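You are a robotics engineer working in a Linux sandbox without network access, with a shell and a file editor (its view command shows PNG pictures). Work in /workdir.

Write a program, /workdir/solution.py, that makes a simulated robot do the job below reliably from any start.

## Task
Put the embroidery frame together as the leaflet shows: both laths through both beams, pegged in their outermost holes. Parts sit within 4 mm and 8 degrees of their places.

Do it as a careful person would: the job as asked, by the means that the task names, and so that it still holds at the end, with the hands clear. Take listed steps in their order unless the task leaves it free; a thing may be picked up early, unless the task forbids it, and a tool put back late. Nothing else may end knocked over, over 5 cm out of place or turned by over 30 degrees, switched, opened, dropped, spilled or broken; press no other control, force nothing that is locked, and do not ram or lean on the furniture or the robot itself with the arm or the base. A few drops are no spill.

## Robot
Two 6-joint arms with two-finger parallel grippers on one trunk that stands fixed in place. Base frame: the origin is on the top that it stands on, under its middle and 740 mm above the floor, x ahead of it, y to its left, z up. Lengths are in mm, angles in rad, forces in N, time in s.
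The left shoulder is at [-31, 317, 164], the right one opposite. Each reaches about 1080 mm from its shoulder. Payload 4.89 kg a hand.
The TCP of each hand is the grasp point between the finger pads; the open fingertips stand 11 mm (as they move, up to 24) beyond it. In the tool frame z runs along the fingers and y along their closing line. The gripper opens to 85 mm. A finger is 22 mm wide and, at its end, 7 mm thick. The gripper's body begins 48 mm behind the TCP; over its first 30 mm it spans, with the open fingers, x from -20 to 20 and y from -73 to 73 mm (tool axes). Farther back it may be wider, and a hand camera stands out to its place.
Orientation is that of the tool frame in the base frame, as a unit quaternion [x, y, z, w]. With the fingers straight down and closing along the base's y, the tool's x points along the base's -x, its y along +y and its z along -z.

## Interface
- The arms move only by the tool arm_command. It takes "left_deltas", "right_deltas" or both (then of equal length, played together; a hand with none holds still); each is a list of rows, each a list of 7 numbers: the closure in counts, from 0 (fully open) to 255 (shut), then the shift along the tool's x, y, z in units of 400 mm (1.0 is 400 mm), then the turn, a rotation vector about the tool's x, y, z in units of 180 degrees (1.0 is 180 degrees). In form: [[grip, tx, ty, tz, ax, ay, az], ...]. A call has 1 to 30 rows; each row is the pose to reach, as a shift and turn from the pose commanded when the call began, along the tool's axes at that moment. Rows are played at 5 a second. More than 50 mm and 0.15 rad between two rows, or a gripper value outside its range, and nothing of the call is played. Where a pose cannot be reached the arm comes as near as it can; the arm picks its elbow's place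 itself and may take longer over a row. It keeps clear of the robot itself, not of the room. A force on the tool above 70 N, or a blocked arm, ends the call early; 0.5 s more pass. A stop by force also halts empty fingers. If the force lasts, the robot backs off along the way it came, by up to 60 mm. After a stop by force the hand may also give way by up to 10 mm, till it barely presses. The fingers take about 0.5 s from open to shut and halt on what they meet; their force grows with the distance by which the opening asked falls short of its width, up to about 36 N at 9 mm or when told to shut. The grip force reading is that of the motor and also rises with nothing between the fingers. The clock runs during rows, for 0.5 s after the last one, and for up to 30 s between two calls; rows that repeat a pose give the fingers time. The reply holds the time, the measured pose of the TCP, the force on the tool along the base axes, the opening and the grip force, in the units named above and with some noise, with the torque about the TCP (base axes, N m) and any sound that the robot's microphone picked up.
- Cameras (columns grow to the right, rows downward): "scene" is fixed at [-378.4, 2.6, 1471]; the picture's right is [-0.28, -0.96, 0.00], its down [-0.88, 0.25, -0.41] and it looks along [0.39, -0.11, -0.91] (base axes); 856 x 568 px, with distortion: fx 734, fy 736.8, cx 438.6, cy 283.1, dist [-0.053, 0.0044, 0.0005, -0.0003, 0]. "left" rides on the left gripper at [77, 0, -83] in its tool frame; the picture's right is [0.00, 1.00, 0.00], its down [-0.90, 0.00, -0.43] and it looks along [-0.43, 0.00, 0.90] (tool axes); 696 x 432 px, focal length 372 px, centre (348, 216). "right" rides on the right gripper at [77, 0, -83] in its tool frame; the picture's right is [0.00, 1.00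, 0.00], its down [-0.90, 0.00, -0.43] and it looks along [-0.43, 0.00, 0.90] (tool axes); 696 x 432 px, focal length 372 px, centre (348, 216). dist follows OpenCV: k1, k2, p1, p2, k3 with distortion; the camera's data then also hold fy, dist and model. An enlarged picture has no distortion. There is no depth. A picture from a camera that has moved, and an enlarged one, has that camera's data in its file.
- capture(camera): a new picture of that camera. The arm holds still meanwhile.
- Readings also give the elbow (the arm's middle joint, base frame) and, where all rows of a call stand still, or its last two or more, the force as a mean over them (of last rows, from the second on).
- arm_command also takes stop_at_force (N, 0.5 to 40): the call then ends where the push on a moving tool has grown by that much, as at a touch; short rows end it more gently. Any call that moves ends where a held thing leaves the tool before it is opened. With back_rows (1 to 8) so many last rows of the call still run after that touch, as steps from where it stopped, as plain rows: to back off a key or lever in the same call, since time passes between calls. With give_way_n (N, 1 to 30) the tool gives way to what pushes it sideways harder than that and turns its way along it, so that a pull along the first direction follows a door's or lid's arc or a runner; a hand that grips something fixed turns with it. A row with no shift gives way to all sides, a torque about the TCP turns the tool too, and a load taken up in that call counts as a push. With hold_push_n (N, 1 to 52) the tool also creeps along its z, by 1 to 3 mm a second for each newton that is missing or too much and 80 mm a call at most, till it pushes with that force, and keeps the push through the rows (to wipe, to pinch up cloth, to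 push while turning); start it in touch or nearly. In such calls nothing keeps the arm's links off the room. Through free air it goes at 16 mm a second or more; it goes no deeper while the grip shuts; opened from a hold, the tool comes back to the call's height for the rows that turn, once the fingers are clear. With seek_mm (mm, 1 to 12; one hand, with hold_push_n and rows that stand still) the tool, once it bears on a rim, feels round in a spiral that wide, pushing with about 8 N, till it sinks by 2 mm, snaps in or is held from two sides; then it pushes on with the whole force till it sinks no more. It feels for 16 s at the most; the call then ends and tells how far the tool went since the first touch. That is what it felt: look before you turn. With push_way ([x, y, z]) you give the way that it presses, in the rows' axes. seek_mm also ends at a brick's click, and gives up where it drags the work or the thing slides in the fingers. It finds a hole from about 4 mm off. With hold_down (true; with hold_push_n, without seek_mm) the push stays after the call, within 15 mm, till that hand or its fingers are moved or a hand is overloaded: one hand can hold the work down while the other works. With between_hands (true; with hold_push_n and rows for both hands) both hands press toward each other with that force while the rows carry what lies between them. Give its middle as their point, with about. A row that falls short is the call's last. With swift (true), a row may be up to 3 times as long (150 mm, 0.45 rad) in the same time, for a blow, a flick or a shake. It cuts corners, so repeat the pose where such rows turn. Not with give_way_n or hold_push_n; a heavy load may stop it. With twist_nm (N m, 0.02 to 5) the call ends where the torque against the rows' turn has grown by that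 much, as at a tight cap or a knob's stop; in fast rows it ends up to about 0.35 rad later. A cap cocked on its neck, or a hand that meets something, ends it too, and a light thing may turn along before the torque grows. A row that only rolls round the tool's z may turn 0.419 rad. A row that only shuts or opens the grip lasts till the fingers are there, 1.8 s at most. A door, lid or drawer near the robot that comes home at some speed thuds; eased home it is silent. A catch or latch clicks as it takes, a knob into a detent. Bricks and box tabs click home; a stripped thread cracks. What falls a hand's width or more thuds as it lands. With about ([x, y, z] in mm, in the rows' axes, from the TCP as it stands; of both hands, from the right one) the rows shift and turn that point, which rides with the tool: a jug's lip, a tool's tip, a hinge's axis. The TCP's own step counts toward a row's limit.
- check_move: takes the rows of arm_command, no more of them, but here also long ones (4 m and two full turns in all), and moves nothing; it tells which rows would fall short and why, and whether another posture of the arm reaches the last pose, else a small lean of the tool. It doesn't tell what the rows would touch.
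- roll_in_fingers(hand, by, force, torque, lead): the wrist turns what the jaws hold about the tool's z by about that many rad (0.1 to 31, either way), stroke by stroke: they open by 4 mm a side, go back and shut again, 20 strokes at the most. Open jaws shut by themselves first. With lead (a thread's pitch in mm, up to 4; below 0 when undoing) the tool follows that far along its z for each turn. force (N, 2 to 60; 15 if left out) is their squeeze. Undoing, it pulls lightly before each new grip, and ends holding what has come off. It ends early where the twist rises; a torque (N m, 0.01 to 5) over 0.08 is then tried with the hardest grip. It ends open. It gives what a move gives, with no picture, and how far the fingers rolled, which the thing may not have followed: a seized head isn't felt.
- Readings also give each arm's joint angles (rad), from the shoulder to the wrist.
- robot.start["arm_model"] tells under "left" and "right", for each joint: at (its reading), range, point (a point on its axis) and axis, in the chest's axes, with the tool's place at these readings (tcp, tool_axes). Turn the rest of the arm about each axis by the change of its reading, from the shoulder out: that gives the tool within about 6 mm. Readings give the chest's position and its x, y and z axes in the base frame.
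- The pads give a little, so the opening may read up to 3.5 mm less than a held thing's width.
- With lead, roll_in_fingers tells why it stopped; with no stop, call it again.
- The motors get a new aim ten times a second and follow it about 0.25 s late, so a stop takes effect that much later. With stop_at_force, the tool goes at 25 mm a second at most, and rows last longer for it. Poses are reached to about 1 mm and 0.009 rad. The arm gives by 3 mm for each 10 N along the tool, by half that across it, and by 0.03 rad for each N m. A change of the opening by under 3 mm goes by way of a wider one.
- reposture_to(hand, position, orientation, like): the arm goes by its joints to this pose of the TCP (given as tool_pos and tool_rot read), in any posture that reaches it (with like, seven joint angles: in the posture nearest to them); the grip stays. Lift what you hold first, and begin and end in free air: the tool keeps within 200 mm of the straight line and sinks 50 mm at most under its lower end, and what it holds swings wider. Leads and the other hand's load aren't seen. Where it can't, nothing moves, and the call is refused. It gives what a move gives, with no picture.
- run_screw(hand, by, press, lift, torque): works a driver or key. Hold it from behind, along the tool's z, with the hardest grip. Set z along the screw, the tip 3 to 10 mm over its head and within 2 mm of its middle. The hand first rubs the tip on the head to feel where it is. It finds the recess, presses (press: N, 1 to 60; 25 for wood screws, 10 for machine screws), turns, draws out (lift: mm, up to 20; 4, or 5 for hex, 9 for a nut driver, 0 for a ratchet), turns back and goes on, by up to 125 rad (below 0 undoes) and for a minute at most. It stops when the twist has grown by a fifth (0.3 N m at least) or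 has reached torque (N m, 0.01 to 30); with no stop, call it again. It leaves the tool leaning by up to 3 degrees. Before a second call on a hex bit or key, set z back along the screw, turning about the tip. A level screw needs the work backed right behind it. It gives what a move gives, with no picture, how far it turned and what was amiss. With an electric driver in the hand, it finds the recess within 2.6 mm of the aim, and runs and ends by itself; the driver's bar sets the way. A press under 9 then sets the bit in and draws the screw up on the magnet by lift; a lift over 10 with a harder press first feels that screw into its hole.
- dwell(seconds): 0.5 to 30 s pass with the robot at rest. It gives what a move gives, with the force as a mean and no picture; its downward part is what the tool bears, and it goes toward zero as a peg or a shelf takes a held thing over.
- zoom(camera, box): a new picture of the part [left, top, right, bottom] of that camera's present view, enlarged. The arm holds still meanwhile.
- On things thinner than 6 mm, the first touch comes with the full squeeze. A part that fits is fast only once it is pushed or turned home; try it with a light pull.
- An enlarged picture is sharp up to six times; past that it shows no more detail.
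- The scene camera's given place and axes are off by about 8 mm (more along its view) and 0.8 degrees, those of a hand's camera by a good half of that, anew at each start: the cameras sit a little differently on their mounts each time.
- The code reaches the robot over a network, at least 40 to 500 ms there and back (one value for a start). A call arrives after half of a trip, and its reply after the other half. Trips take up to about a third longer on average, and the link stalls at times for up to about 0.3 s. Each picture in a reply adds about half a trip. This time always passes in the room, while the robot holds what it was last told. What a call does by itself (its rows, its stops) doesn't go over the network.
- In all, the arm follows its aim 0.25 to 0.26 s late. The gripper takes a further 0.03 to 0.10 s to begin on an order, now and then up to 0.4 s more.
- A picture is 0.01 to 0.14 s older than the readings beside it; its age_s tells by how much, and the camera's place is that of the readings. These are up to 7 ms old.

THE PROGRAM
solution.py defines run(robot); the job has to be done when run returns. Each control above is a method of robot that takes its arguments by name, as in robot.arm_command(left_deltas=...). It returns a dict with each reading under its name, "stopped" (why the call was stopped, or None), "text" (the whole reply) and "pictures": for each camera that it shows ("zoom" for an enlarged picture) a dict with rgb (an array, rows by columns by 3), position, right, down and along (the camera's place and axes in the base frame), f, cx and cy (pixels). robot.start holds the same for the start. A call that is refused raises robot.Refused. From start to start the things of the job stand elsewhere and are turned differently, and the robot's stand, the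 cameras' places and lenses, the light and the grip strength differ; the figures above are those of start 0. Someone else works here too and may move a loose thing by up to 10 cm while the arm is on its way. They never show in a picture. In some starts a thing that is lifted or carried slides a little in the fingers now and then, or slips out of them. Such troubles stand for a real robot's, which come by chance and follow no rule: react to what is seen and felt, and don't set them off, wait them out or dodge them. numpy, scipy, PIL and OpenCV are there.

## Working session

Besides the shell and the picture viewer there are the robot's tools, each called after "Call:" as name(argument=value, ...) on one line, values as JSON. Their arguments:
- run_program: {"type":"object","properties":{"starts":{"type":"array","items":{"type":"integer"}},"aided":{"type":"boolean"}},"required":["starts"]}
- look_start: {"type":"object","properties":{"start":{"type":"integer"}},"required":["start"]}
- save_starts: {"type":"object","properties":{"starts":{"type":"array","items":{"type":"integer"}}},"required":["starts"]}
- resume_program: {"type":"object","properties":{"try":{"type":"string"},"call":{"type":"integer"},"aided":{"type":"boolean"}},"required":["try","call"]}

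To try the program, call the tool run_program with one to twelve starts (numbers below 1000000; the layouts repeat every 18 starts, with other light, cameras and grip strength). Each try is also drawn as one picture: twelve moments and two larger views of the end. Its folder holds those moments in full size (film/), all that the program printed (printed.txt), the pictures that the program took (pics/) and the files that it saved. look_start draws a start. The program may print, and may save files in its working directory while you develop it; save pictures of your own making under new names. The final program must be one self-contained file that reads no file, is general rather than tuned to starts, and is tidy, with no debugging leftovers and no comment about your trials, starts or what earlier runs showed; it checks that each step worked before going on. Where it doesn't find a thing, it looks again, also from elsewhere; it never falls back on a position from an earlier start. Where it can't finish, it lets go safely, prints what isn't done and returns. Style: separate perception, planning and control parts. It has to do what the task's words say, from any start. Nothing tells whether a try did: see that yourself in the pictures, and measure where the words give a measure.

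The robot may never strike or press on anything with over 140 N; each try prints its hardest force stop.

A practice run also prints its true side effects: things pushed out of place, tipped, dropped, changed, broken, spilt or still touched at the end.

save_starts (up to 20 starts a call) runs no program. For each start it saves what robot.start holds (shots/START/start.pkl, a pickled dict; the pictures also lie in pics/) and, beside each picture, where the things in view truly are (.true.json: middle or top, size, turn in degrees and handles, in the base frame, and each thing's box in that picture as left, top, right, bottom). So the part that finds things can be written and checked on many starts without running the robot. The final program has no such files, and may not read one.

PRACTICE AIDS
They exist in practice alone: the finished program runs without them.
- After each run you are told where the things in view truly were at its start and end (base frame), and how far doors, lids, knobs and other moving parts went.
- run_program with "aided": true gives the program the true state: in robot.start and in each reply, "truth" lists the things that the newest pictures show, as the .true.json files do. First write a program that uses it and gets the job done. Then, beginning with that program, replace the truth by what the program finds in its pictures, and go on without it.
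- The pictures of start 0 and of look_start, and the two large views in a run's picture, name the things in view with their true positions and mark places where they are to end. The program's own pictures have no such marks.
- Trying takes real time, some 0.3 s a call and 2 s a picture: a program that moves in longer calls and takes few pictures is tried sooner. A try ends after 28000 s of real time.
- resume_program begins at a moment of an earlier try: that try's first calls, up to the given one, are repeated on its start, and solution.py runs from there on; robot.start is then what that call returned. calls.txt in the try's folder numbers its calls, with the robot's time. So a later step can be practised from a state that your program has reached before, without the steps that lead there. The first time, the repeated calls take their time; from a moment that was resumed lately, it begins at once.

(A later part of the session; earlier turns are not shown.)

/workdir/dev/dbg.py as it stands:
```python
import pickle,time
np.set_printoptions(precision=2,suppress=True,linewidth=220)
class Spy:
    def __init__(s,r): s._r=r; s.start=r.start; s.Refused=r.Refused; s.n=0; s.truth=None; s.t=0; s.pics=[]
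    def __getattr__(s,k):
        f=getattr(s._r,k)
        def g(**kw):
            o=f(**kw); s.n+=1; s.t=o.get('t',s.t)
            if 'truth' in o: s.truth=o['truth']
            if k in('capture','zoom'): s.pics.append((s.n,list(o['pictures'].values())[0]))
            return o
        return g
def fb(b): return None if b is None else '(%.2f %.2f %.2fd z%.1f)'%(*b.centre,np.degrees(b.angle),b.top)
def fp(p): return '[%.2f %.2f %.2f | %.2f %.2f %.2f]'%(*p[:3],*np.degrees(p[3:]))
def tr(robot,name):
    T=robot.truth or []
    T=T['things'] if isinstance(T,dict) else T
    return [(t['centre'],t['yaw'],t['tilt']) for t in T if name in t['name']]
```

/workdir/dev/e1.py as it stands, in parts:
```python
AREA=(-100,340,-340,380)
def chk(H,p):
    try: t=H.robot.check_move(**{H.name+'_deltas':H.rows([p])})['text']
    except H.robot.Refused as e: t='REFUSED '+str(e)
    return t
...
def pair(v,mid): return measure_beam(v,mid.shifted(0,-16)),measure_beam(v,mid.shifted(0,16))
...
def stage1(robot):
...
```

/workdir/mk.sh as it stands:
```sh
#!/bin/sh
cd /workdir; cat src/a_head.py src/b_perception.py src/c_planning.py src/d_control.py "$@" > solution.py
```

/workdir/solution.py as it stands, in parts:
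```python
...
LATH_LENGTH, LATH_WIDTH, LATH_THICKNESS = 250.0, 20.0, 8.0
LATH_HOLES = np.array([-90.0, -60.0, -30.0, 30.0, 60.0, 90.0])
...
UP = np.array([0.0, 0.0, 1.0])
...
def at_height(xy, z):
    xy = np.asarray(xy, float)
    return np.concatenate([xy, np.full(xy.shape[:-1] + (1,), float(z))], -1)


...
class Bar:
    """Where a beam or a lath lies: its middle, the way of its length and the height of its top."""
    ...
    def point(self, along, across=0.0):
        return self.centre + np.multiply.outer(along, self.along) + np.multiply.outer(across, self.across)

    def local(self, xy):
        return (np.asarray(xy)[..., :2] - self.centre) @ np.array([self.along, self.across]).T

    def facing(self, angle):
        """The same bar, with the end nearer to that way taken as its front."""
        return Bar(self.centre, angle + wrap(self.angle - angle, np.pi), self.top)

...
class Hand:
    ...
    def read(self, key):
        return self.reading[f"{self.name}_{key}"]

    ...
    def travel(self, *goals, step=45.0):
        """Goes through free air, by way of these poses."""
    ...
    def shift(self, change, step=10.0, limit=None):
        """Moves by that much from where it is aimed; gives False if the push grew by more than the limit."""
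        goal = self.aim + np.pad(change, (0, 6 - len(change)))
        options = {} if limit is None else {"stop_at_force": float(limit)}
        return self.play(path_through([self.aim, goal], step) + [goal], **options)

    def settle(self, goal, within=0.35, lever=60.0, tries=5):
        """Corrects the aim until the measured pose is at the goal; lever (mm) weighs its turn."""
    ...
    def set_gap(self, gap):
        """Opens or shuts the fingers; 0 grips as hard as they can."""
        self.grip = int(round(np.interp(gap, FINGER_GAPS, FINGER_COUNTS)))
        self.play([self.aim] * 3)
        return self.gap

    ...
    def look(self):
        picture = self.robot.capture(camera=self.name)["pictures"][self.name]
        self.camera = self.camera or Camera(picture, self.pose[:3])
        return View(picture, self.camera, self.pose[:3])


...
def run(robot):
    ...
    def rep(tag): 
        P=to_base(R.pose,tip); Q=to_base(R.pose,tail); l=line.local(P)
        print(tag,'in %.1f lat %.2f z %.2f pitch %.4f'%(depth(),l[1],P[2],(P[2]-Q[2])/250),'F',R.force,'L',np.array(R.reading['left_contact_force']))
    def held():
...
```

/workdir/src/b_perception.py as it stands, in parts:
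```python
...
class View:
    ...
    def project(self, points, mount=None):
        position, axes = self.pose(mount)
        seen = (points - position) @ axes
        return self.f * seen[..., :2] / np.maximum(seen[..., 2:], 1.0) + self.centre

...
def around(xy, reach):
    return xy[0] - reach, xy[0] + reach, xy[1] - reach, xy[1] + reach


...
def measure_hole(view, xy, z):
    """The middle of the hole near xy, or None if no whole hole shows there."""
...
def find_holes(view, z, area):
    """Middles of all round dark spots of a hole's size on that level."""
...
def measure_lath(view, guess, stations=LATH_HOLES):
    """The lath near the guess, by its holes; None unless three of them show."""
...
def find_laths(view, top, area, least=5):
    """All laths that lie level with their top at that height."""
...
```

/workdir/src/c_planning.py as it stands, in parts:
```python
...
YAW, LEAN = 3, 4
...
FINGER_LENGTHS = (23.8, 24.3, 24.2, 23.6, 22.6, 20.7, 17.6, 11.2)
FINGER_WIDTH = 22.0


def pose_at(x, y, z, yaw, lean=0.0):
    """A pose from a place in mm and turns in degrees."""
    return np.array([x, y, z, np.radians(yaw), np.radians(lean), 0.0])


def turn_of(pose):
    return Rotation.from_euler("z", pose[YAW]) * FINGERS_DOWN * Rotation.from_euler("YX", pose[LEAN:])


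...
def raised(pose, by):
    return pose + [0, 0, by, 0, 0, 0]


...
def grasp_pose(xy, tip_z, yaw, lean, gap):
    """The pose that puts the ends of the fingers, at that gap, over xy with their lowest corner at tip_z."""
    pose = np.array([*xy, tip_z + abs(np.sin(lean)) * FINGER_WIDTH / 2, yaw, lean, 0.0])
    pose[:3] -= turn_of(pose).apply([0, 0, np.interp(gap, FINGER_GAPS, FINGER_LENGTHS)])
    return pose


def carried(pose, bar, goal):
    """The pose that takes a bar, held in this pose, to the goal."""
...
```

View /workdir/start0/pics/000_scene.png

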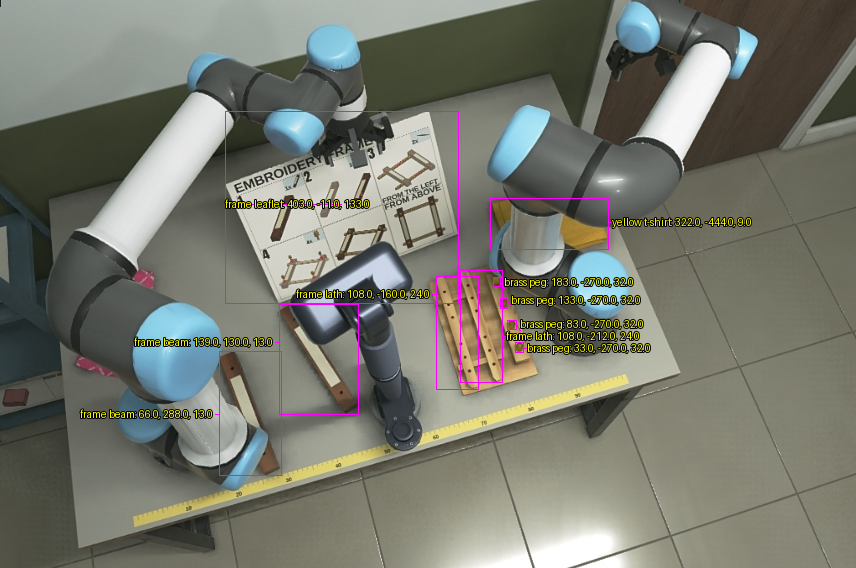

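```bash
cd /workdir; ls runs/021_start9 runs/021_start9/* | head -50; cat runs/021_start9/printed.txt | head -60; ls shots | head -30; ls pics; cat shots/0/*.true.json shots/0/pics/*scene*.true.json 2>/dev/null | head -80; cat dev/map.py; cat dev/e2.py
```

```text
runs/021_start9/calls.txt
runs/021_start9/film.png
runs/021_start9/printed.txt
runs/021_start9/solution.py

runs/021_start9:
calls.txt
film
film.png
pics
printed.txt
solution.py

runs/021_start9/film:
00_0s.png
01_19s.png
02_32s.png
03_48s.png
04_67s.png
05_87s.png
06_98s.png
07_120s.png
08_143s.png
09_169s.png
10_188s.png
11_212s.png

runs/021_start9/pics:
000_left.json
000_left.png
000_right.json
000_right.png
000_scene.json
000_scene.png
006_right.json
006_right.png
008_right.json
008_right.png
011_right.json
011_right.png
013_right.json
013_right.png
016_right.json
016_right.png
018_right.json
018_right.png
020_right.json
020_right.png
025_right.json
025_right.png
cal 0.1015797472086658 [ 1.96 -8.18 -0.47 -0.01  0.01 -0.01]
(99.01 138.44 174.82d z26.0) (92.21 260.81 -153.19d z26.0)
hover (99.22 137.98 -5.18d z26.0)
desc True [1.28 -0.78 -0.66 | 0.02 -0.11 -0.01]
gap 31.8 [-0.3 -0.9  1. ] [1.08 -1.08 -0.56 | 0.02 -0.11 -0.01]
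left (100.92 154.62 0.01d z26.0) [([101.0, 155.0, 13.0], -90.0, 0), ([92.0, 261.0, 13.0], -63.0, 0)]
hover (92.74 260.72 26.82d z26.0)
desc True [-0.58 1.44 -0.36 | 0.01 -0.11 0.03]
gap 32.1 [-0.2  0.7 -0.1] [-0.48 1.24 -0.16 | 0.01 -0.11 0.03]
left (101.49 214.05 -0.05d z26.0) [([101.0, 155.0, 13.0], -90.0, 0), ([101.0, 214.0, 13.0], -90.0, 0)]
side True [ 0.1  0.7 -0.2]
(101.12 151.93 0.14d z26.0) (101.55 183.84 0.14d z26.0) [ 0.51 31.91]
end True [0.6 0.1 0.6]
(97.61 151.36 0.20d z26.0) (97.42 183.52 0.15d z26.0) [-0.08 32.16]
True
hold 63.9 [0.5 2.  2.4] [-0.52 -0.48 1.03 | -0.06 0.23 -0.00]
(97.06 150.49 0.19d z26.0) (96.89 182.26 0.33d z26.0)
holes [array([191.89, 150.83]), array([191.76, 182.74])] [array([ 94.33, -16.9 ]), array([94.29, 15.01])]
lath (106.14 -212.61 -2.04d z28.0)
(106.25 -212.66 -2.03d z28.0)
gap 20.2 [ 0.2 -0.8 -0.1] [-0.09 -0.66 -0.88 | 0.30 0.03 -0.60]
held (105.86 -213.28 -1.71d z28.0) [12.24 -0.05]
tip [111.07  -0.87  82.09]
target [192.31 -6.46 28.50 | -89.85 30.03 -0.60]
      px [array([343.73,  39.57]), array([343.27, 125.52]), array([342.89, 214.31]), array([342.06, 401.86])]
dz 1.5 in -3.9 lat -0.40 z 14.86 pitch 0.0026 F [ 0.4  0.  -0.9] L [-1.   0.2 -2. ]
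   True in 12.8 lat -0.20 z 13.75 pitch -0.0018 F [ 0.2 -0.7 -1.5] L [0.9 1.5 0.5]
dz 2.0 in -4.1 lat -0.87 z 15.37 pitch 0.0013 F [1.  0.1 0. ] L [ 0.2 -0.7 -3.1]
   True in 11.4 lat -0.98 z 14.16 pitch -0.0032 F [ 0.   0.1 -1. ] L [-0.4 -1.3 -1.4]
dz 2.5 in -3.6 lat -1.29 z 15.29 pitch -0.0022 F [0.5 0.5 0.9] L [-1.4  1.1 -0.6]
   True in 11.8 lat -1.03 z 15.03 pitch -0.0064 F [-0.8 -0.7 -3.1] L [ 0.   0.  -0.8]
dz 3.0 in -4.3 lat 0.27 z 15.91 pitch -0.0036 F [0.  0.2 0.1] L [-0.1 -0.2 -2.9]
   True in 12.4 lat 0.36 z 15.00 pitch -0.0080 F [-0.7 -0.3 -2.5] L [ 0.2 -0.6 -2.4]
dz 3.5 in -4.1 lat 0.73 z 16.43 pitch -0.0005 F [ 1.   0.4 -0.8] L [-0.3  0.7 -2. ]
   True in 12.7 lat 0.40 z 14.91 pitch -0.0036 F [ 0.1  0.4 -0.6] L [-0.9  0.7 -1.1]
dz -1.5 in -4.2 lat 0.89 z 11.24 pitch -0.0005 F [ 0.2 -0.6  0.1] L [ 0.3  1.  -1.2]
   False in 1.4 lat -0.00 z 11.13 pitch -0.0005 F [ 0.5 -0.3 -0.2] L [0.3 0.8 0.8]
      px [array([344.41,  41.12]), array([343.77, 126.05]), array([343.1 , 214.26]), array([341.64, 402.05])]
dz -2.0 in -3.7 lat 0.15 z 10.75 pitch -0.0018 F [-0.4 -0.2  0.2] L [-2.1  0.6  3.7]
   False in 2.0 lat 0.14 z 11.03 pitch -0.0005 F [ 0.9 -1.1  0.4] L [-2.7  4.   5.7]
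      px [array([344.43,  41.09]), array([343.77, 126.04]), array([343.11, 214.28]), array([341.66, 402.03])]
dz -2.5 in -3.7 lat 0.87 z 11.93 pitch 0.0053 F [3.  1.4 6. ] L [-0.8  2.3  5.1]
   False in -3.5 lat 0.83 z 11.46 pitch 0.0026 F [ 0.4 -0.4  4.3] L [ 0.7  0.3 -1.8]
      px [array([344.43,  41.1 ]), array([343.8 , 126.05]), array([343.14, 214.26]), array([341.71, 402.03])]
dz -3.0 in -4.1 lat 0.53 z 11.26 pitch 0.0026 F [ 2.6  0.9 15.1] L [-0.7 -0.9 -1.8]
   False in -4.2 lat 0.54 z 10.75 pitch -0.0018 F [ 1.  -0.5  0.8] L [ 0.2 -0.3 -2.7]
      px [array([344.44,  41.08]), array([343.79, 126.04]), array([343.15, 214.27]), array([341.59, 402.  ])]
dz 0.0 in -4.1 lat 1.95 z 12.75 pitch -0.0018 F [-0.1  0.6 -0.2] L [-0.4  0.1 -1.9]
   False in 3.0 lat 1.18 z 12.05 pitch -0.0018 F [-0.1 -0.7 -0.6] L [ 0.1 -0.3 -2.4]
      px [array([344.45,  40.88]), array([343.83, 125.95]), array([343.12, 214.29]), array([341.58, 401.99])]
dz 0.0 in -4.1 lat 4.04 z 14.44 pitch 0.0039 F [ 0.2 -0.2 -0.3] L [ 0.  -0.1 -2.9]
   True in 11.4 lat 1.66 z 13.30 pitch 0.0022 F [-2.7 -2.5  0.2] L [0.1 5.7 6.9]
dz 0.0 in -3.8 lat 3.91 z 13.52 pitch 0.0067 F [-0.4 -0.1 -0.2] L [ 0.2  0.9 -0.9]
   False in 6.0 lat 3.44 z 14.02 pitch 0.0067 F [ 0.9 -0.1  0.9] L [ 0.4  0.2 -3. ]
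      px [array([344.39,  40.33]), array([343.78, 125.79]), array([343.08, 214.42]), array([341.61, 401.96])]
[([108.0, -161.0, 24.0], -92.0, 0), ([196.0, 6.0, 13.0], 180.0, 0), ([106.0, -216.0, 17.0], -92.0, 0)] [([97.0, 154.0, 13.0], -89.0, 0), ([96.0, 186.0, 13.0], -89.0, 0)] 157
0
1
10
11
12
13
14
15
16
17
2
3
4
5
6
7
8
9
{"time_s": 0.0, "things": [{"name": "frame beam", "centre": [139.0, 130.0, 13.0], "size": [32.0, 260.0, 26.0], "yaw": -72.0, "tilt": 0, "foot_top_z": [0.0, 26.0], "box": [279, 304, 358, 414]}, {"name": "frame beam", "centre": [66.0, 288.0, 13.0], "size": [32.0, 260.0, 26.0], "yaw": -81.0, "tilt": 0, "foot_top_z": [0.0, 26.0], "box": [219, 351, 281, 475]}, {"name": "frame lath", "centre": [108.0, -160.0, 24.0], "size": [20.0, 250.0, 8.0], "yaw": -90.0, "tilt": 0, "foot_top_z": [20.0, 28.0], "box": [436, 276, 478, 389]}, {"name": "frame lath", "centre": [108.0, -212.0, 24.0], "size": [20.0, 250.0, 8.0], "yaw": -90.0, "tilt": 0, "foot_top_z": [20.0, 28.0], "box": [460, 270, 502, 382]}, {"name": "brass peg", "centre": [33.0, -270.0, 32.0], "size": [15.0, 15.0, 43.0], "yaw": 90.0, "tilt": 0, "foot_top_z": [10.0, 53.0], "box": [515, 342, 523, 352]}, {"name": "brass peg", "centre": [83.0, -270.0, 32.0], "size": [15.0, 15.0, 43.0], "yaw": 90.0, "tilt": 0, "foot_top_z": [10.0, 53.0], "box": [507, 320, 516, 329]}, {"name": "brass peg", "centre": [133.0, -270.0, 32.0], "size": [15.0, 15.0, 43.0], "yaw": 90.0, "tilt": 0, "foot_top_z": [10.0, 53.0], "box": [500, 298, 507, 308]}, {"name": "brass peg", "centre": [183.0, -270.0, 32.0], "size": [15.0, 15.0, 43.0], "yaw": 90.0, "tilt": 0, "foot_top_z": [10.0, 53.0], "box": [493, 277, 500, 286]}, {"name": "frame leaflet", "centre": [403.0, -11.0, 133.0], "size": [420.0, 193.0, 265.0], "yaw": -83.0, "tilt": 0, "foot_top_z":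 [0.0, 265.0], "box": [225, 111, 458, 303]}, {"name": "yellow t-shirt", "centre": [322.0, -444.0, 9.0], "corners": [[222.0, -323.0, 2.0], [225.0, -542.0, 11.0], [424.0, -528.0, 6.0], [388.0, -323.0, 2.0]], "top_z": 26.0, "own_corners": [[388.0, -323.0, 2.0], [381.0, -325.0, 16.0], [459.0, -425.0, 9.0], [468.0, -435.0, 10.0]], "lies_open": 0.32, "neck": [226.0, -347.0, 23.0], "box": [490, 198, 608, 249]}]}import json,glob,numpy as np,cv2
S=1.6
im=np.full((int(800*S),int(1100*S),3),255,np.uint8)
def P(x,y): return (int((550-y)*S),int((650-x)*S))
def rect(c,size,yaw,col):
    a=np.radians(yaw); u=np.array([np.cos(a),np.sin(a)]); v=np.array([-u[1],u[0]])
    pts=[np.array(c[:2])+i*u*size[0]/2+j*v*size[1]/2 for i,j in((1,1),(1,-1),(-1,-1),(-1,1))]
    cv2.polylines(im,[np.array([P(*p) for p in pts])],True,col,1)
for x in range(-100,601,50):
    cv2.line(im,P(x,550),P(x,-550),(235,235,235)); cv2.putText(im,str(x),P(x,548),0,.5,(0,0,0))
for y in range(-500,501,50):
    cv2.line(im,P(650,y),P(-150,y),(235,235,235)); cv2.putText(im,str(y),P(-140,y),0,.5,(0,0,0))
for s in range(18):
    seen=set()
    for f in glob.glob(f'shots/{s}/pics/*.true.json'):
        for t in json.load(open(f))['things']:
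            col={'frame beam':(40,40,160),'frame lath':(0,160,220),'frame leaflet':(160,0,0)}.get(t['name'],(0,160,0))
            if 'size' not in t or 'yaw' not in t: print(s,t); continue
            rect(t['centre'],t['size'],t['yaw'],col)
cv2.circle(im,P(0,0),int(47*S),(0,0,0),2)
for y in(420,-420):
    cv2.circle(im,P(60,y),int(75*S),(0,0,0),2);cv2.circle(im,P(60,y),int(245*S),(150,150,150),1)
cv2.line(im,P(-95,550),P(-95,-550),(0,0,0),2)
cv2.imwrite('dev/map.png',im)
def chk(H,p):
    try: t=H.robot.check_move(**{H.name+'_deltas':H.rows([p])})['text']
    except H.robot.Refused as e: t='REFUSED '+str(e)
    return t
def ok(H,p): return 'every row is in reach' in chk(H,p)
def run(robot):
    robot=Spy(robot)
    L,R=Hand(robot,'left'),Hand(robot,'right')
    up=lambda h: np.array([*h.pose[:2],350,0,0,0])
    L.travel(up(L),pose_at(220,80,350,-90),pose_at(120,120,350,-90),pose_at(-60,140,350,-90),pose_at(-300,250,350,-90))
    R.travel(up(R),pose_at(400,-420,350,45),pose_at(280,-150,350,90),pose_at(180,-120,180,0,20)); R.set_gap(32)
    print(chk(R,grasp_pose([74,-213],14,0,np.radians(30),20)))
    for yaw,lean in((0,0),(0,15),(0,30),(0,40),(180,-15),(180,-30)):
        R.travel(pose_at(170,-140,120,yaw,lean))
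        for y in(-165,-218):
            print('yaw',yaw,'lean',lean,'y',y,''.join('%d:%s '%(x,'Y' if ok(R,grasp_pose([x,y],14,np.radians(yaw),np.radians(lean),20)) else '-') for x in(40,70,90,110,130,150,170,190)))
    for yaw,lean in((90,25),(90,35),(90,45),(0,35),(0,45),(45,35),(45,45)):
        R.travel(pose_at(170,-140,120,yaw,lean*(1 if yaw<90 else 1)))
        print('peg yaw',yaw,'lean',lean,''.join('%d:%s '%(x,'Y' if ok(R,grasp_pose([x,-273],36,np.radians(yaw),np.radians(lean),15)) else '-') for x in(28,56,80,106,130,156,180,210)))
```

View /workdir/dev/map.png

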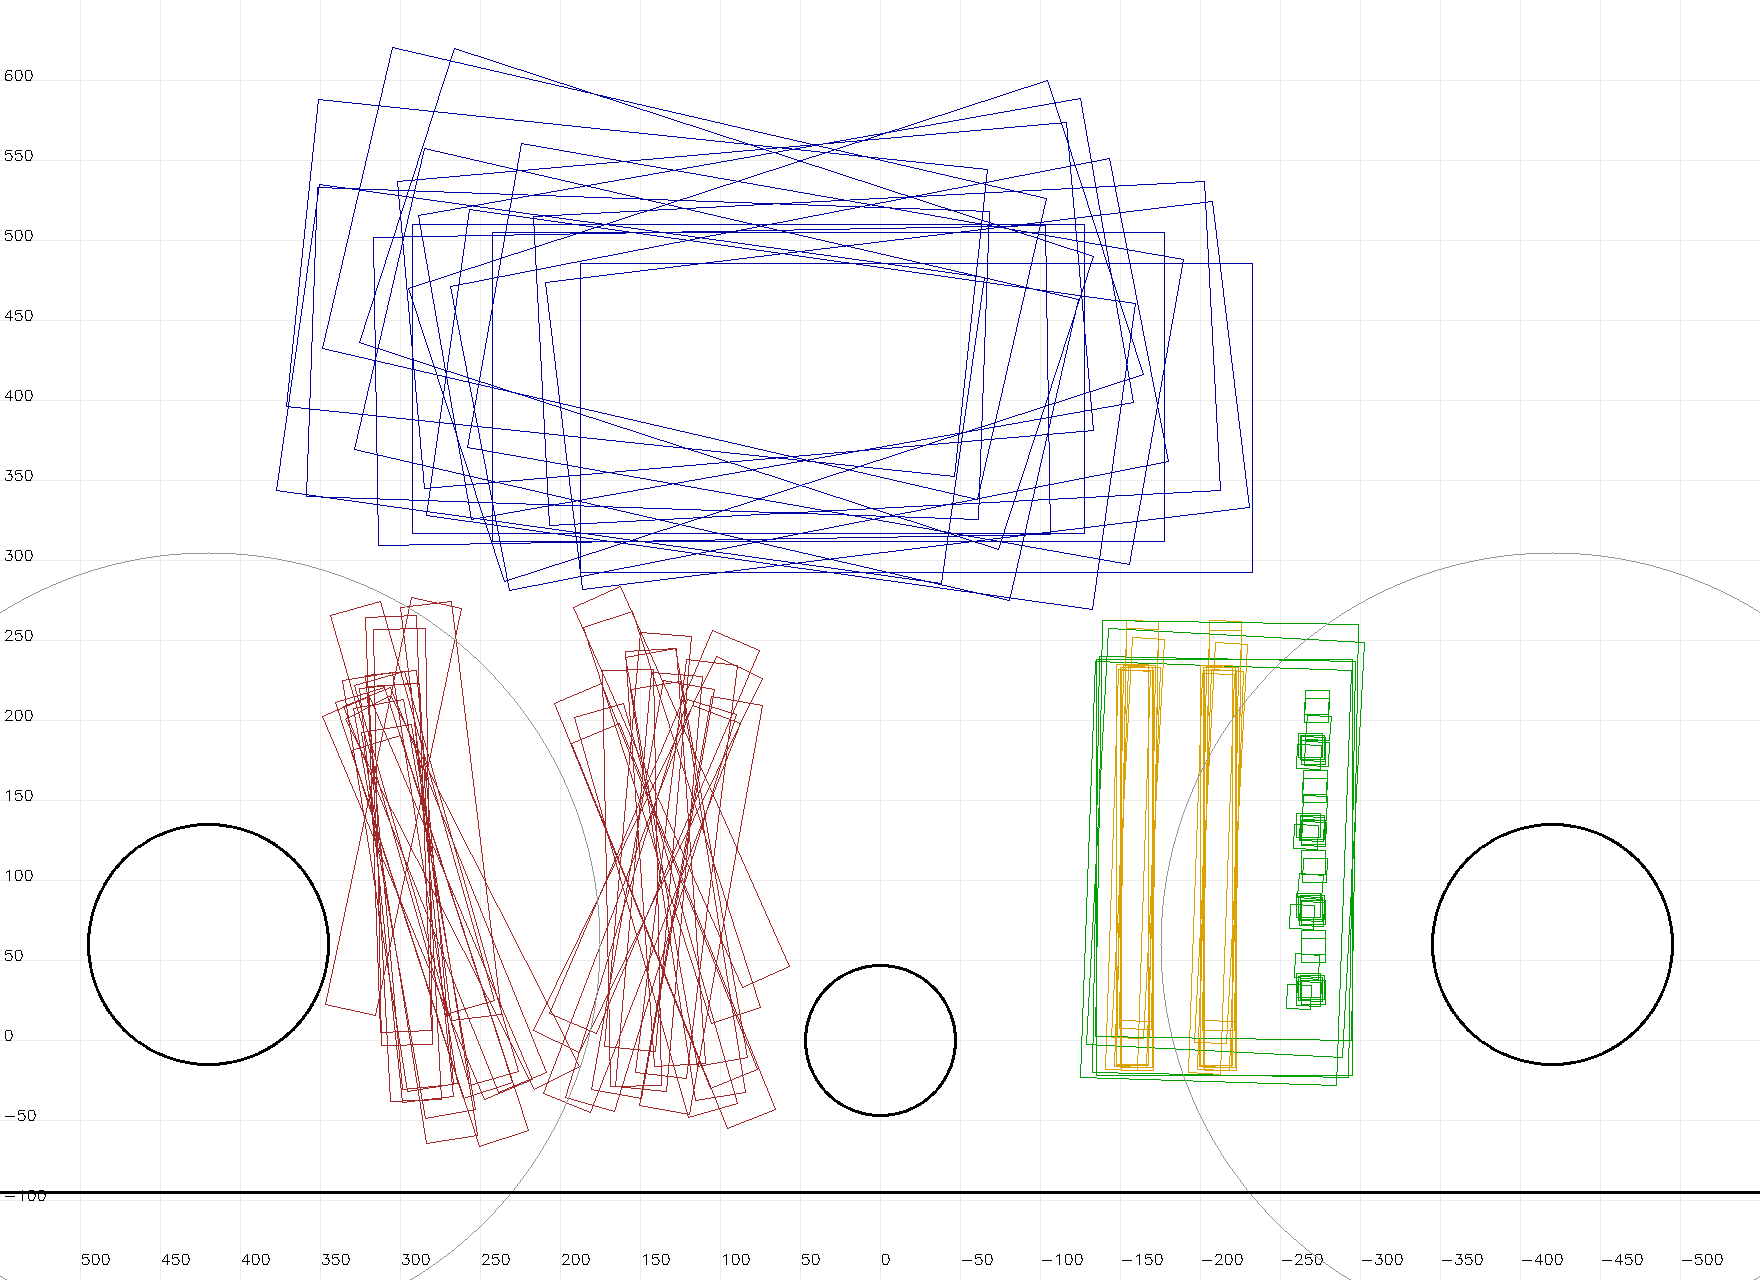

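```bash
cd /workdir; cp solution.py dev/sol_old.py
cat >> src/b_perception.py <<'EOF'

def track_lath(view, tip, way):
    """Tip and direction of a held lath that points about that way from about that tip, or None."""
    sideways = np.cross(UP, way)

    def line(values):
        return tip + values[:3], way + values[3] / 100 * sideways + values[4] / 100 * UP

    def holes_at(values):
        end, axis = line(values)
        return end + UP * LATH_THICKNESS / 2 - np.outer(LATH_HOLES + LATH_LENGTH / 2, axis)

    expected = holes_at(np.zeros(5))
    level = expected[:, 2].mean()
    found = find_holes(view, level, around(expected.mean(0), LATH_LENGTH / 2))
    found = found[np.abs((found - tip[:2]) @ sideways[:2]) < 5]
    apart = np.linalg.norm(found[:, None] - expected[:, :2], axis=2)
    found, which = found[apart.min(1) < 15], apart.argmin(1)[apart.min(1) < 15]
    if len(found) < 2:
        return None
    pixels = view.project(at_height(found, level))
    fit = least_squares(lambda v: np.append(view.project(holes_at(v)[which]) - pixels, [0.01, 0.01, 0.02, 0.05, 0.1] * v),
                        np.zeros(5))
    return line(fit.x) if np.abs(fit.fun[:-5]).max() < 1.5 else None

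EOF
cat >> src/c_planning.py <<'EOF'

@dataclass
class Grasp:
    """How a thing sits in the hand: its tip in the tool's frame, and the lean at which it is level or upright."""
    tip: np.ndarray
    lean: float

    @classmethod
    def of(cls, pose, tip, tilt=0.0):
        return cls(turn_of(pose).inv().apply(tip - pose[:3]), pose[LEAN] - tilt)

    def tip_at(self, pose):
        return pose[:3] + turn_of(pose).apply(self.tip)

    def pose_for(self, tip, yaw):
        pose = np.array([0, 0, 0, yaw, self.lean, 0.0])
        pose[:3] = tip - self.tip_at(pose)
        return pose


def view_pose(xy, z, distance, yaw, lean):
    """The pose from which the hand's camera looks at that point; yaw and lean in degrees."""
    pose = pose_at(*xy, z, yaw, lean)
    pose[:3] -= turn_of(pose).apply(CAMERA_PLACE + distance * CAMERA_AXIS)
    return pose


def route(start, goal, height):
    """Poses that lead up to that height, round the front of the mast and down to the goal."""
    first, last = (raised(pose, max(0.0, height - pose[2])) for pose in (start, goal))
    line = np.linspace(first, last, 50)
    nearest = line[np.argmin(np.linalg.norm(line[:, :2], axis=1))]
    ends = min(np.linalg.norm(first[:2]), np.linalg.norm(last[:2]))
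    if np.linalg.norm(nearest[:2]) >= min(MAST_BERTH, ends - 3):
        return [first, last, goal]
    return [first, np.array([MAST_BERTH + 25, 0, *nearest[2:]]), last, goal]

EOF
python - <<'EOF'
import re
p='/workdir/src/c_planning.py'; s=open(p).read()
s=s.replace("FINGER_WIDTH = 22.0\n","FINGER_WIDTH = 22.0\nCAMERA_PLACE, CAMERA_AXIS = np.array([77.0, 0.0, -83.0]), np.array([-0.43, 0.0, 0.90])\nMAST_BERTH = 140.0\n")
open(p,'w').write(s)
EOF
cat > dev/e3.py <<'EOF'
def ok(H,p): return 'every row is in reach' in chk(H,p)
def go(H,p,h=100,step=45): H.travel(*route(H.aim,p,h),step=step)
def fetch(R,robot,which,s,lean):
    go(R,pose_at(130,-190,130,0,25)); R.set_gap(32)
    lath=sorted(find_laths(R.look(),28.,AREA),key=lambda b:b.centre[1])[which].facing(0); print('lath',fb(lath))
    g=grasp_pose(lath.point(s),14,lath.angle,np.radians(lean),20)
    R.travel(raised(g,25)); R.settle(raised(g,25)); print(R.shift([0,0,-25],limit=5),R.settle(g)); print('gap',R.set_gap(0),R.force,fp(R.pose-g))
    v=R.look(); lath=measure_lath(v,lath); print('held',fb(lath),lath.local(R.pose))
    tip=at_height(lath.point(-125),24); way=at_height(-lath.along,0); t=track_lath(v,tip,way); print('track0',t[0]-tip,(t[1]-way)*100)
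    return Grasp.of(R.pose,tip)
def retrack(R,G):
    p=R.pose; tip=G.tip_at(p); way=turn_of(p).apply([np.cos(G.lean),0,np.sin(G.lean)])
    t=track_lath(R.look(),tip,way); print('track',None if t is None else (t[0]-tip,(t[1]-way)*100))
    return Grasp.of(p,t[0],np.arcsin(t[1][2]))
def insert(R,robot,G,mid,side,holes,vias):
    face=np.mean(holes,0)-32*mid.across; yaw=mid.angle-np.pi/2
    t=G.pose_for(at_height(face-5*mid.across,14),yaw)
    R.travel(raised(R.aim,35),step=15); z=R.aim[2]
    R.travel(*[np.array([x,y,z,np.radians(a),G.lean,0]) for x,y,a in vias],np.array([*t[:2],z,*t[3:]]),raised(t,6),step=25)
    G2=retrack(R,G); t=G2.pose_for(at_height(face-5*mid.across,14),yaw); print('target',fp(t))
    R.settle(raised(t,4)); R.shift([0,0,-4],limit=4); R.settle(t,.5,100,3)
    def rep(tag):
        P=G2.tip_at(R.pose); l=mid.local(P)-mid.local(face); print(tag,'in %.1f lat %.2f z %.2f'%(l[1],l[0],P[2]),'F',R.force,'L',np.array(R.reading['left_contact_force'])); return l[1]
    rep('pre')
    o=R.shift(mid.across*17,step=3,limit=5); d=rep(o)
    o=R.shift(np.append(mid.across*(83-d),-.7),step=5,limit=10); d=rep(o)
    for k in range(2):
        if abs(83-d)>.4: R.shift(mid.across*(83-d)); d=rep('fix')
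    R.set_gap(32); R.shift([0,0,45],step=20)
def check_lath(R,robot,mid,side,yaw=-90):
    go(R,view_pose(mid.point(side*95,-45),20,190,yaw,35),80); v=R.look()
    l=measure_lath(v,Bar(mid.point(side*95,16-90),mid.angle-np.pi/2,16.0),LATH_HOLES[2:])
    h=[measure_hole(v,mid.point(side*95,k),26) for k in(-16,16)]
    print('check',fb(l),h, None if l is None or h[1] is None else l.local(h[1]),tr(robot,'lath'))
def run(robot):
    robot=Spy(robot); L,R,mid=stage1(robot)
    v=R.look(); holes=[measure_hole(v,mid.point(95,k),26) for k in(-16,16)]; print('holes',holes)
    G=fetch(R,robot,0,0,30); insert(R,robot,G,mid,1,holes,[(170,-110,-29)])
    check_lath(R,robot,mid,1); go(R,pose_at(170,-100,130,-45,20))
    print('n',robot.n)
    L.set_gap(85); L.shift([0,0,30],step=20); g=grasp_pose(mid.point(30),4,mid.angle,np.radians(22),64)
    L.travel(raised(g,30)); L.settle(raised(g,30),.6); print(L.shift([0,0,-30],limit=6)); print('hold',L.set_gap(0),L.force,fp(L.pose-g))
    N=Bar(np.array([126.,216]),np.radians(10))
    t=carried(L.pose,mid,N); L.travel(t,step=12); print('at N',fp(L.pose-t),L.force); L.set_gap(72); print(L.set_gap(0),L.force)
    mid=N
    go(R,view_pose(mid.point(-95,-20),26,190,-80,45)); v=R.look(); print(*map(fb,pair(v,mid)))
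    holes=[measure_hole(v,mid.point(-95,k),26) for k in(-16,16)]; print('holes',holes,[mid.local(h) for h in holes],tr(robot,'beam'))
    G=fetch(R,robot,0,-20,0); insert(R,robot,G,mid,-1,holes,[(150,-80,-45),(130,40,-80)])
    print('n',robot.n)
    R.travel(raised(R.aim,30),pose_at(150,30,130,-80,0),pose_at(170,-100,130,-45,20))
    P=Bar(np.array([135.,250]),0.)
    t=carried(L.pose,mid,P); print('left to P',chk(L,t))
    L.set_gap(85); L.shift([0,0,40],step=20); L.travel(pose_at(150,180,200,0),pose_at(100,150,350,-90),pose_at(-60,140,350,-90),pose_at(-300,250,350,-90))
    go(R,pose_at(150,170,200,0,25)); v=R.look(); print(*map(fb,pair(v,mid)),tr(robot,'beam'),tr(robot,'lath'))
    R.set_gap(15)
    for yaw in(-90,-45,0,45,90,135):
        R.travel(pose_at(150,150,130,yaw,30))
        print('yaw',yaw,' '.join('%s:%s'%(xy,'Y' if ok(R,grasp_pose(xy,28,np.radians(yaw),np.radians(30),15)) else '-') for xy in((30,215),(217,248),(40,266),(230,266),(40,86),(230,86))))
    R.travel(pose_at(150,150,130,0,25))
    print('n',robot.n, 'mount',list(R.camera.mount),list(R.camera.from_tool),R.camera.cast)
EOF
./mk.sh dev/dbg.py dev/e1.py dev/e3.py; python -c "import solution"
```

```text
(no output)
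```

Call:
run_program(starts=[9,16], aided=true)

```text
start 9: the program crashed; ended at 184 s after 114 calls; force stops 0; side effects: frame beam a is still touched; frame beam b is still touched; picture: runs/022_start9/film.png
truly, at the start (base frame, mm): frame beam middle [99.0, 138.0, 13.0], turned -95.0 degrees; frame beam middle [92.0, 261.0, 13.0], turned -63.0 degrees; frame lath middle [108.0, -161.0, 24.0], turned -92.0 degrees; frame lath middle [106.0, -213.0, 24.0], turned -92.0 degrees; brass peg middle [29.0, -268.0, 32.0], turned 88.0 degrees; brass peg middle [79.0, -270.0, 32.0], turned 88.0 degrees; brass peg middle [129.0, -271.0, 32.0], turned 88.0 degrees; brass peg middle [179.0, -273.0, 32.0], turned 88.0 degrees; frame leaflet middle [408.0, 32.0, 133.0], turned -90.0 degrees; yellow t-shirt middle [322.0, -444.0, 9.0], its own corners (two of the hem, then the upper outer ends) [[388.0, -323.0, 2.0], [381.0, -324.0, 16.0], [459.0, -425.0, 9.0], [468.0, -435.0, 10.0]], the middle of its top edge [226.0, -347.0, 23.0], 32% lying open
truly, at the end (base frame, mm): frame beam middle [127.0, 200.0, 13.0], turned -80.0 degrees; frame beam middle [122.0, 232.0, 13.0], turned -80.0 degrees; frame lath middle [108.0, -161.0, 24.0], turned -92.0 degrees; frame lath middle [231.0, 158.0, 12.0], turned -170.0 degrees; brass peg middle [29.0, -268.0, 32.0], turned 88.0 degrees; brass peg middle [79.0, -270.0, 32.0], turned 88.0 degrees; brass peg middle [129.0, -271.0, 32.0], turned 88.0 degrees; brass peg middle [179.0, -273.0, 32.0], turned 88.0 degrees; lath board middle [106.0, -216.0, 17.0], turned -92.0 degrees; frame leaflet middle [408.0, 32.0, 133.0], turned -90.0 degrees; yellow t-shirt middle [322.0, -444.0, 9.0], its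 own corners (two of the hem, then the upper outer ends) [[388.0, -323.0, 2.0], [381.0, -324.0, 16.0], [459.0, -425.0, 9.0], [468.0, -435.0, 10.0]], the middle of its top edge [226.0, -347.0, 23.0], 32% lying open; pink scarf middle [345.0, 508.0, 18.0], its own corners [[384.0, 483.0, 1.0], [445.0, 590.0, 1.0], [250.0, 601.0, 1.0], [215.0, 441.0, 1.0]], 37% lying open
-0.60 -0.66 | -0.09 -0.46 -0.02]
left (101.20 156.02 -0.26d z26.0) [([101.0, 156.0, 13.0], -90.0, 0), ([92.0, 261.0, 13.0], -63.0, 0)]
hover (92.73 260.96 26.79d z26.0)
desc True [-0.37 0.99 0.74 | -0.07 0.17 -0.28]
gap 32.1 [-0.7  0.   2.6] [-0.37 0.79 0.94 | -0.07 0.17 -0.28]
left (101.54 215.34 -0.08d z26.0) [([101.0, 156.0, 13.0], -90.0, 0), ([102.0, 216.0, 13.0], -90.0, 0)]
side True [-0.7 -1.1 -0.1]
(100.98 152.93 -0.29d z26.0) (101.67 184.92 -0.28d z26.0) [ 0.53 31.99]
end True [2.3 0.9 0.6]
(98.93 152.98 -0.23d z26.0) (99.19 184.98 -0.23d z26.0) [ 0.13 32.  ]
True
hold 64.2 [ 0.9 -0.4 -3. ] [0.94 0.34 4.53 | -0.23 0.11 0.00]
(98.42 153.04 -0.29d z26.0) (98.62 184.95 -0.33d z26.0)
holes [array([193.19, 152.46]), array([193.51, 184.39])]
lath (106.07 -212.38 -2.04d z28.0)
True False
gap 19.8 [0.1 0.2 1. ] [0.19 0.61 0.12 | -0.04 0.27 0.20]
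held (106.16 -211.87 -2.32d z28.0) [12.14  0.16]
track0 [ 0.02 -0.    0.13] [-0.   -0.    0.06]
track (array([-1.63, -0.24, -4.55]), array([-0.65,  0.  ,  0.51]))
target [193.55 -5.36 35.74 | -90.23 29.98 0.00]
pre in -5.3 lat 0.98 z 14.54 F [-0.7 -0.7 -0.8] L [-0.8 -0.2 -3. ]
True in 11.2 lat 0.21 z 13.84 F [-0.2  0.2 -0.9] L [-1.3  0.2 -1.7]
True in 82.9 lat 0.41 z 13.90 F [-1.2  0.1 -0.5] L [ 1.1  0.3 -2.7]
check (193.74 94.11 -89.86d z16.0) [None, array([193.13, 184.08])] [-89.97  -0.39] [([108.0, -161.0, 24.0], -92.0, 0), ([194.0, 94.0, 12.0], -180.0, 1), ([106.0, -216.0, 17.0], -92.0, 0)]
n 100
True
hold 64.1 [ 0.3 -1.  -1.1] [0.25 -0.04 0.31 | -0.21 -0.32 -0.15]
at N [-0.39 -0.08 2.60 | -0.03 -0.08 -0.19] [ 1.3  0.5 -3.5]
64.0 [ 0.8  0.2 -0.7]
(126.92 200.06 9.62d z26.0) (121.54 231.55 9.63d z26.0)
holes [array([ 33.1, 184.2]), array([ 27.86, 215.63])] [array([-97.01, -15.18]), array([-96.71,  16.67])] [([127.0, 200.0, 13.0], -80.0, 0), ([122.0, 232.0, 13.0], -80.0, 0)]
Traceback (most recent call last):
  File "solution.py", line 741, in run
    G=fetch(R,robot,0,-20,0); insert(R,robot,G,mid,-1,holes,[(150,-80,-45),(130,40,-80)])
  File "solution.py", line 698, in fetch
    lath=sorted(find_laths(R.look(),28.,AREA),key=lambda b:b.centre[1])[which].facing(0); print('lath',fb(lath))
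         ~~~~~~~~~~~~~~~~~~~~~~~~~~~~~~~~~~~~~~~~~~~~~~~~~~~~~~~~~~~~~~^^^^^^^
IndexError: list index out of range

start 16: the program crashed; ended at 196 s after 126 calls; force stops 0; side effects: frame beam a is still touched; frame beam b is still touched; picture: runs/022_start16/film.png
truly, at the start (base frame, mm): frame beam middle [71.0, 129.0, 13.0], turned -68.0 degrees; frame beam middle [146.0, 304.0, 13.0], turned -102.0 degrees; frame lath middle [108.0, -160.0, 24.0], turned -90.0 degrees; frame lath middle [108.0, -212.0, 24.0], turned -90.0 degrees; brass peg middle [33.0, -270.0, 32.0], turned 90.0 degrees; brass peg middle [83.0, -270.0, 32.0], turned 90.0 degrees; brass peg middle [133.0, -270.0, 32.0], turned 90.0 degrees; brass peg middle [183.0, -270.0, 32.0], turned 90.0 degrees; frame leaflet middle [457.0, 65.0, 133.0], turned -80.0 degrees; yellow t-shirt middle [322.0, -444.0, 9.0], its own corners (two of the hem, then the upper outer ends) [[388.0, -323.0, 2.0], [381.0, -324.0, 16.0], [459.0, -425.0, 9.0], [468.0, -435.0, 10.0]], the middle of its top edge [226.0, -347.0, 23.0], 32% lying open
truly, at the end (base frame, mm): frame beam middle [128.0, 201.0, 13.0], turned -81.0 degrees; frame beam middle [123.0, 233.0, 13.0], turned -81.0 degrees; frame lath middle [108.0, -160.0, 24.0], turned -90.0 degrees; frame lath middle [231.0, 161.0, 12.0], turned -171.0 degrees; brass peg middle [33.0, -270.0, 32.0], turned 90.0 degrees; brass peg middle [83.0, -270.0, 32.0], turned 90.0 degrees; brass peg middle [133.0, -270.0, 32.0], turned 90.0 degrees; brass peg middle [183.0, -270.0, 32.0], turned 90.0 degrees; lath board middle [108.0, -215.0, 17.0], turned -90.0 degrees; frame leaflet middle [457.0, 65.0, 133.0], turned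 -80.0 degrees; yellow t-shirt middle [322.0, -444.0, 9.0], its own corners (two of the hem, then the upper outer ends) [[388.0, -323.0, 2.0], [381.0, -324.0, 16.0], [459.0, -425.0, 9.0], [468.0, -435.0, 10.0]], the middle of its top edge [226.0, -347.0, 23.0], 32% lying open; pink scarf middle [345.0, 508.0, 18.0], its own corners [[384.0, 483.0, 1.0], [445.0, 590.0, 1.0], [250.0, 601.0, 1.0], [215.0, 441.0, 1.0]], 37% lying open; peg board middle [198.0, 240.0, -332.0], turned -90.0 degrees
26 224.53 0.12d z26.0)
desc True [-0.56 -0.43 -0.36 | -0.12 0.11 0.11]
gap 31.8 [0.3 0.5 0.5] [-0.56 -0.63 -0.16 | -0.12 0.00 -0.00]
left (99.71 213.36 0.10d z26.0) [([100.0, 156.0, 13.0], -90.0, 0), ([100.0, 213.0, 13.0], -90.0, 0)]
side True [ 1.  -0.3  0. ]
(99.99 151.36 0.33d z26.0) (100.20 183.30 0.29d z26.0) [ 0.39 31.95]
end True [1.  0.2 0.9]
(96.23 151.02 0.33d z26.0) (95.89 183.05 0.33d z26.0) [-0.16 32.03]
True
hold 63.9 [ 0.1  0.2 -1. ] [-0.76 -0.12 0.73 | -0.33 0.11 -0.23]
(96.58 151.05 0.24d z26.0) (96.46 182.91 0.24d z26.0)
holes [array([191.49, 151.41]), array([191.43, 183.38])]
lath (107.89 -212.00 0.09d z28.0)
True False
gap 20.4 [ 0.8 -0.2  0.3] [-0.05 0.88 -0.38 | -0.12 0.02 0.13]
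held (107.71 -211.28 -0.05d z28.0) [12.19  0.19]
track0 [0.03 0.   0.18] [-0.   -0.   -0.09]
track (array([ 0.19, -0.14, -0.13]), array([0.34, 0.  , 0.12]))
target [192.25 -6.63 30.30 | -89.67 29.95 0.00]
pre in -5.3 lat -0.16 z 14.14 F [-0.1  0.1  0.3] L [ 0.4 -0.8 -3.9]
True in 12.2 lat -0.55 z 13.54 F [ 0.  -0.1 -0.5] L [ 0.7  0.9 -0.1]
True in 82.4 lat -0.45 z 12.94 F [ 0.3 -0.2  1. ] L [-0.5  0.4 -1.1]
fix in 83.5 lat -0.34 z 12.74 F [-0.8 -0.9  0.2] L [-0.3  1.1 -0.7]
fix in 83.6 lat -0.34 z 12.84 F [ 0.8  0.1 -0.5] L [-0.3 -0.2 -2.1]
check (191.14 93.90 -89.81d z16.0) [array([191.  , 151.28]), array([191.46, 182.88])] [-88.97   0.62] [([108.0, -160.0, 24.0], -90.0, 0), ([191.0, 94.0, 12.0], -180.0, 1), ([108.0, -215.0, 17.0], -90.0, 0)]
n 109
True
hold 64.2 [-2.1 -0.4 -0.3] [-0.25 0.15 -0.19 | -0.19 0.15 -0.15]
at N [-0.46 0.32 0.10 | -0.22 0.18 0.12] [0.3 0.3 7. ]
64.2 [-1.1 -1.2  5.3]
(128.01 201.48 9.48d z26.0) (122.78 233.03 9.49d z26.0)
holes [array([ 34.18, 185.86]), array([ 28.94, 217.37])] [array([-95.66, -13.74]), array([-95.34,  18.2 ])] [([128.0, 201.0, 13.0], -81.0, 0), ([123.0, 233.0, 13.0], -81.0, 0)]
Traceback (most recent call last):
  File "solution.py", line 741, in run
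    G=fetch(R,robot,0,-20,0); insert(R,robot,G,mid,-1,holes,[(150,-80,-45),(130,40,-80)])
  File "solution.py", line 698, in fetch
    lath=sorted(find_laths(R.look(),28.,AREA),key=lambda b:b.centre[1])[which].facing(0); print('lath',fb(lath))
         ~~~~~~~~~~~~~~~~~~~~~~~~~~~~~~~~~~~~~~~~~~~~~~~~~~~~~~~~~~~~~~^^^^^^^
IndexError: list index out of range
```

```bash
cd /workdir; ls runs/022_start9/pics | grep png | tail -5;  cat dev/mont.py; python dev/mont.py dev/m1.png 2 $(ls runs/022_start9/pics/*right.png | tail -4)
```

```text
100_right.png
104_right.png
121_right.png
136_right.png
139_right.png
import sys
from PIL import Image, ImageDraw
out=sys.argv[1]; cols=int(sys.argv[2]); fs=sys.argv[3:]
ims=[Image.open(f).convert('RGB') for f in fs]
w=max(i.width for i in ims); h=max(i.height for i in ims)
M=Image.new('RGB',(w*cols,h*((len(ims)+cols-1)//cols)))
for k,(i,f) in enumerate(zip(ims,fs)):
    ImageDraw.Draw(i).text((3,3),f.split('/')[-1],fill=(255,0,255))
    M.paste(i,((k%cols)*w,(k//cols)*h))
if M.width>1900: M=M.resize((1900,M.height*1900//M.width))
M.save(out)
```

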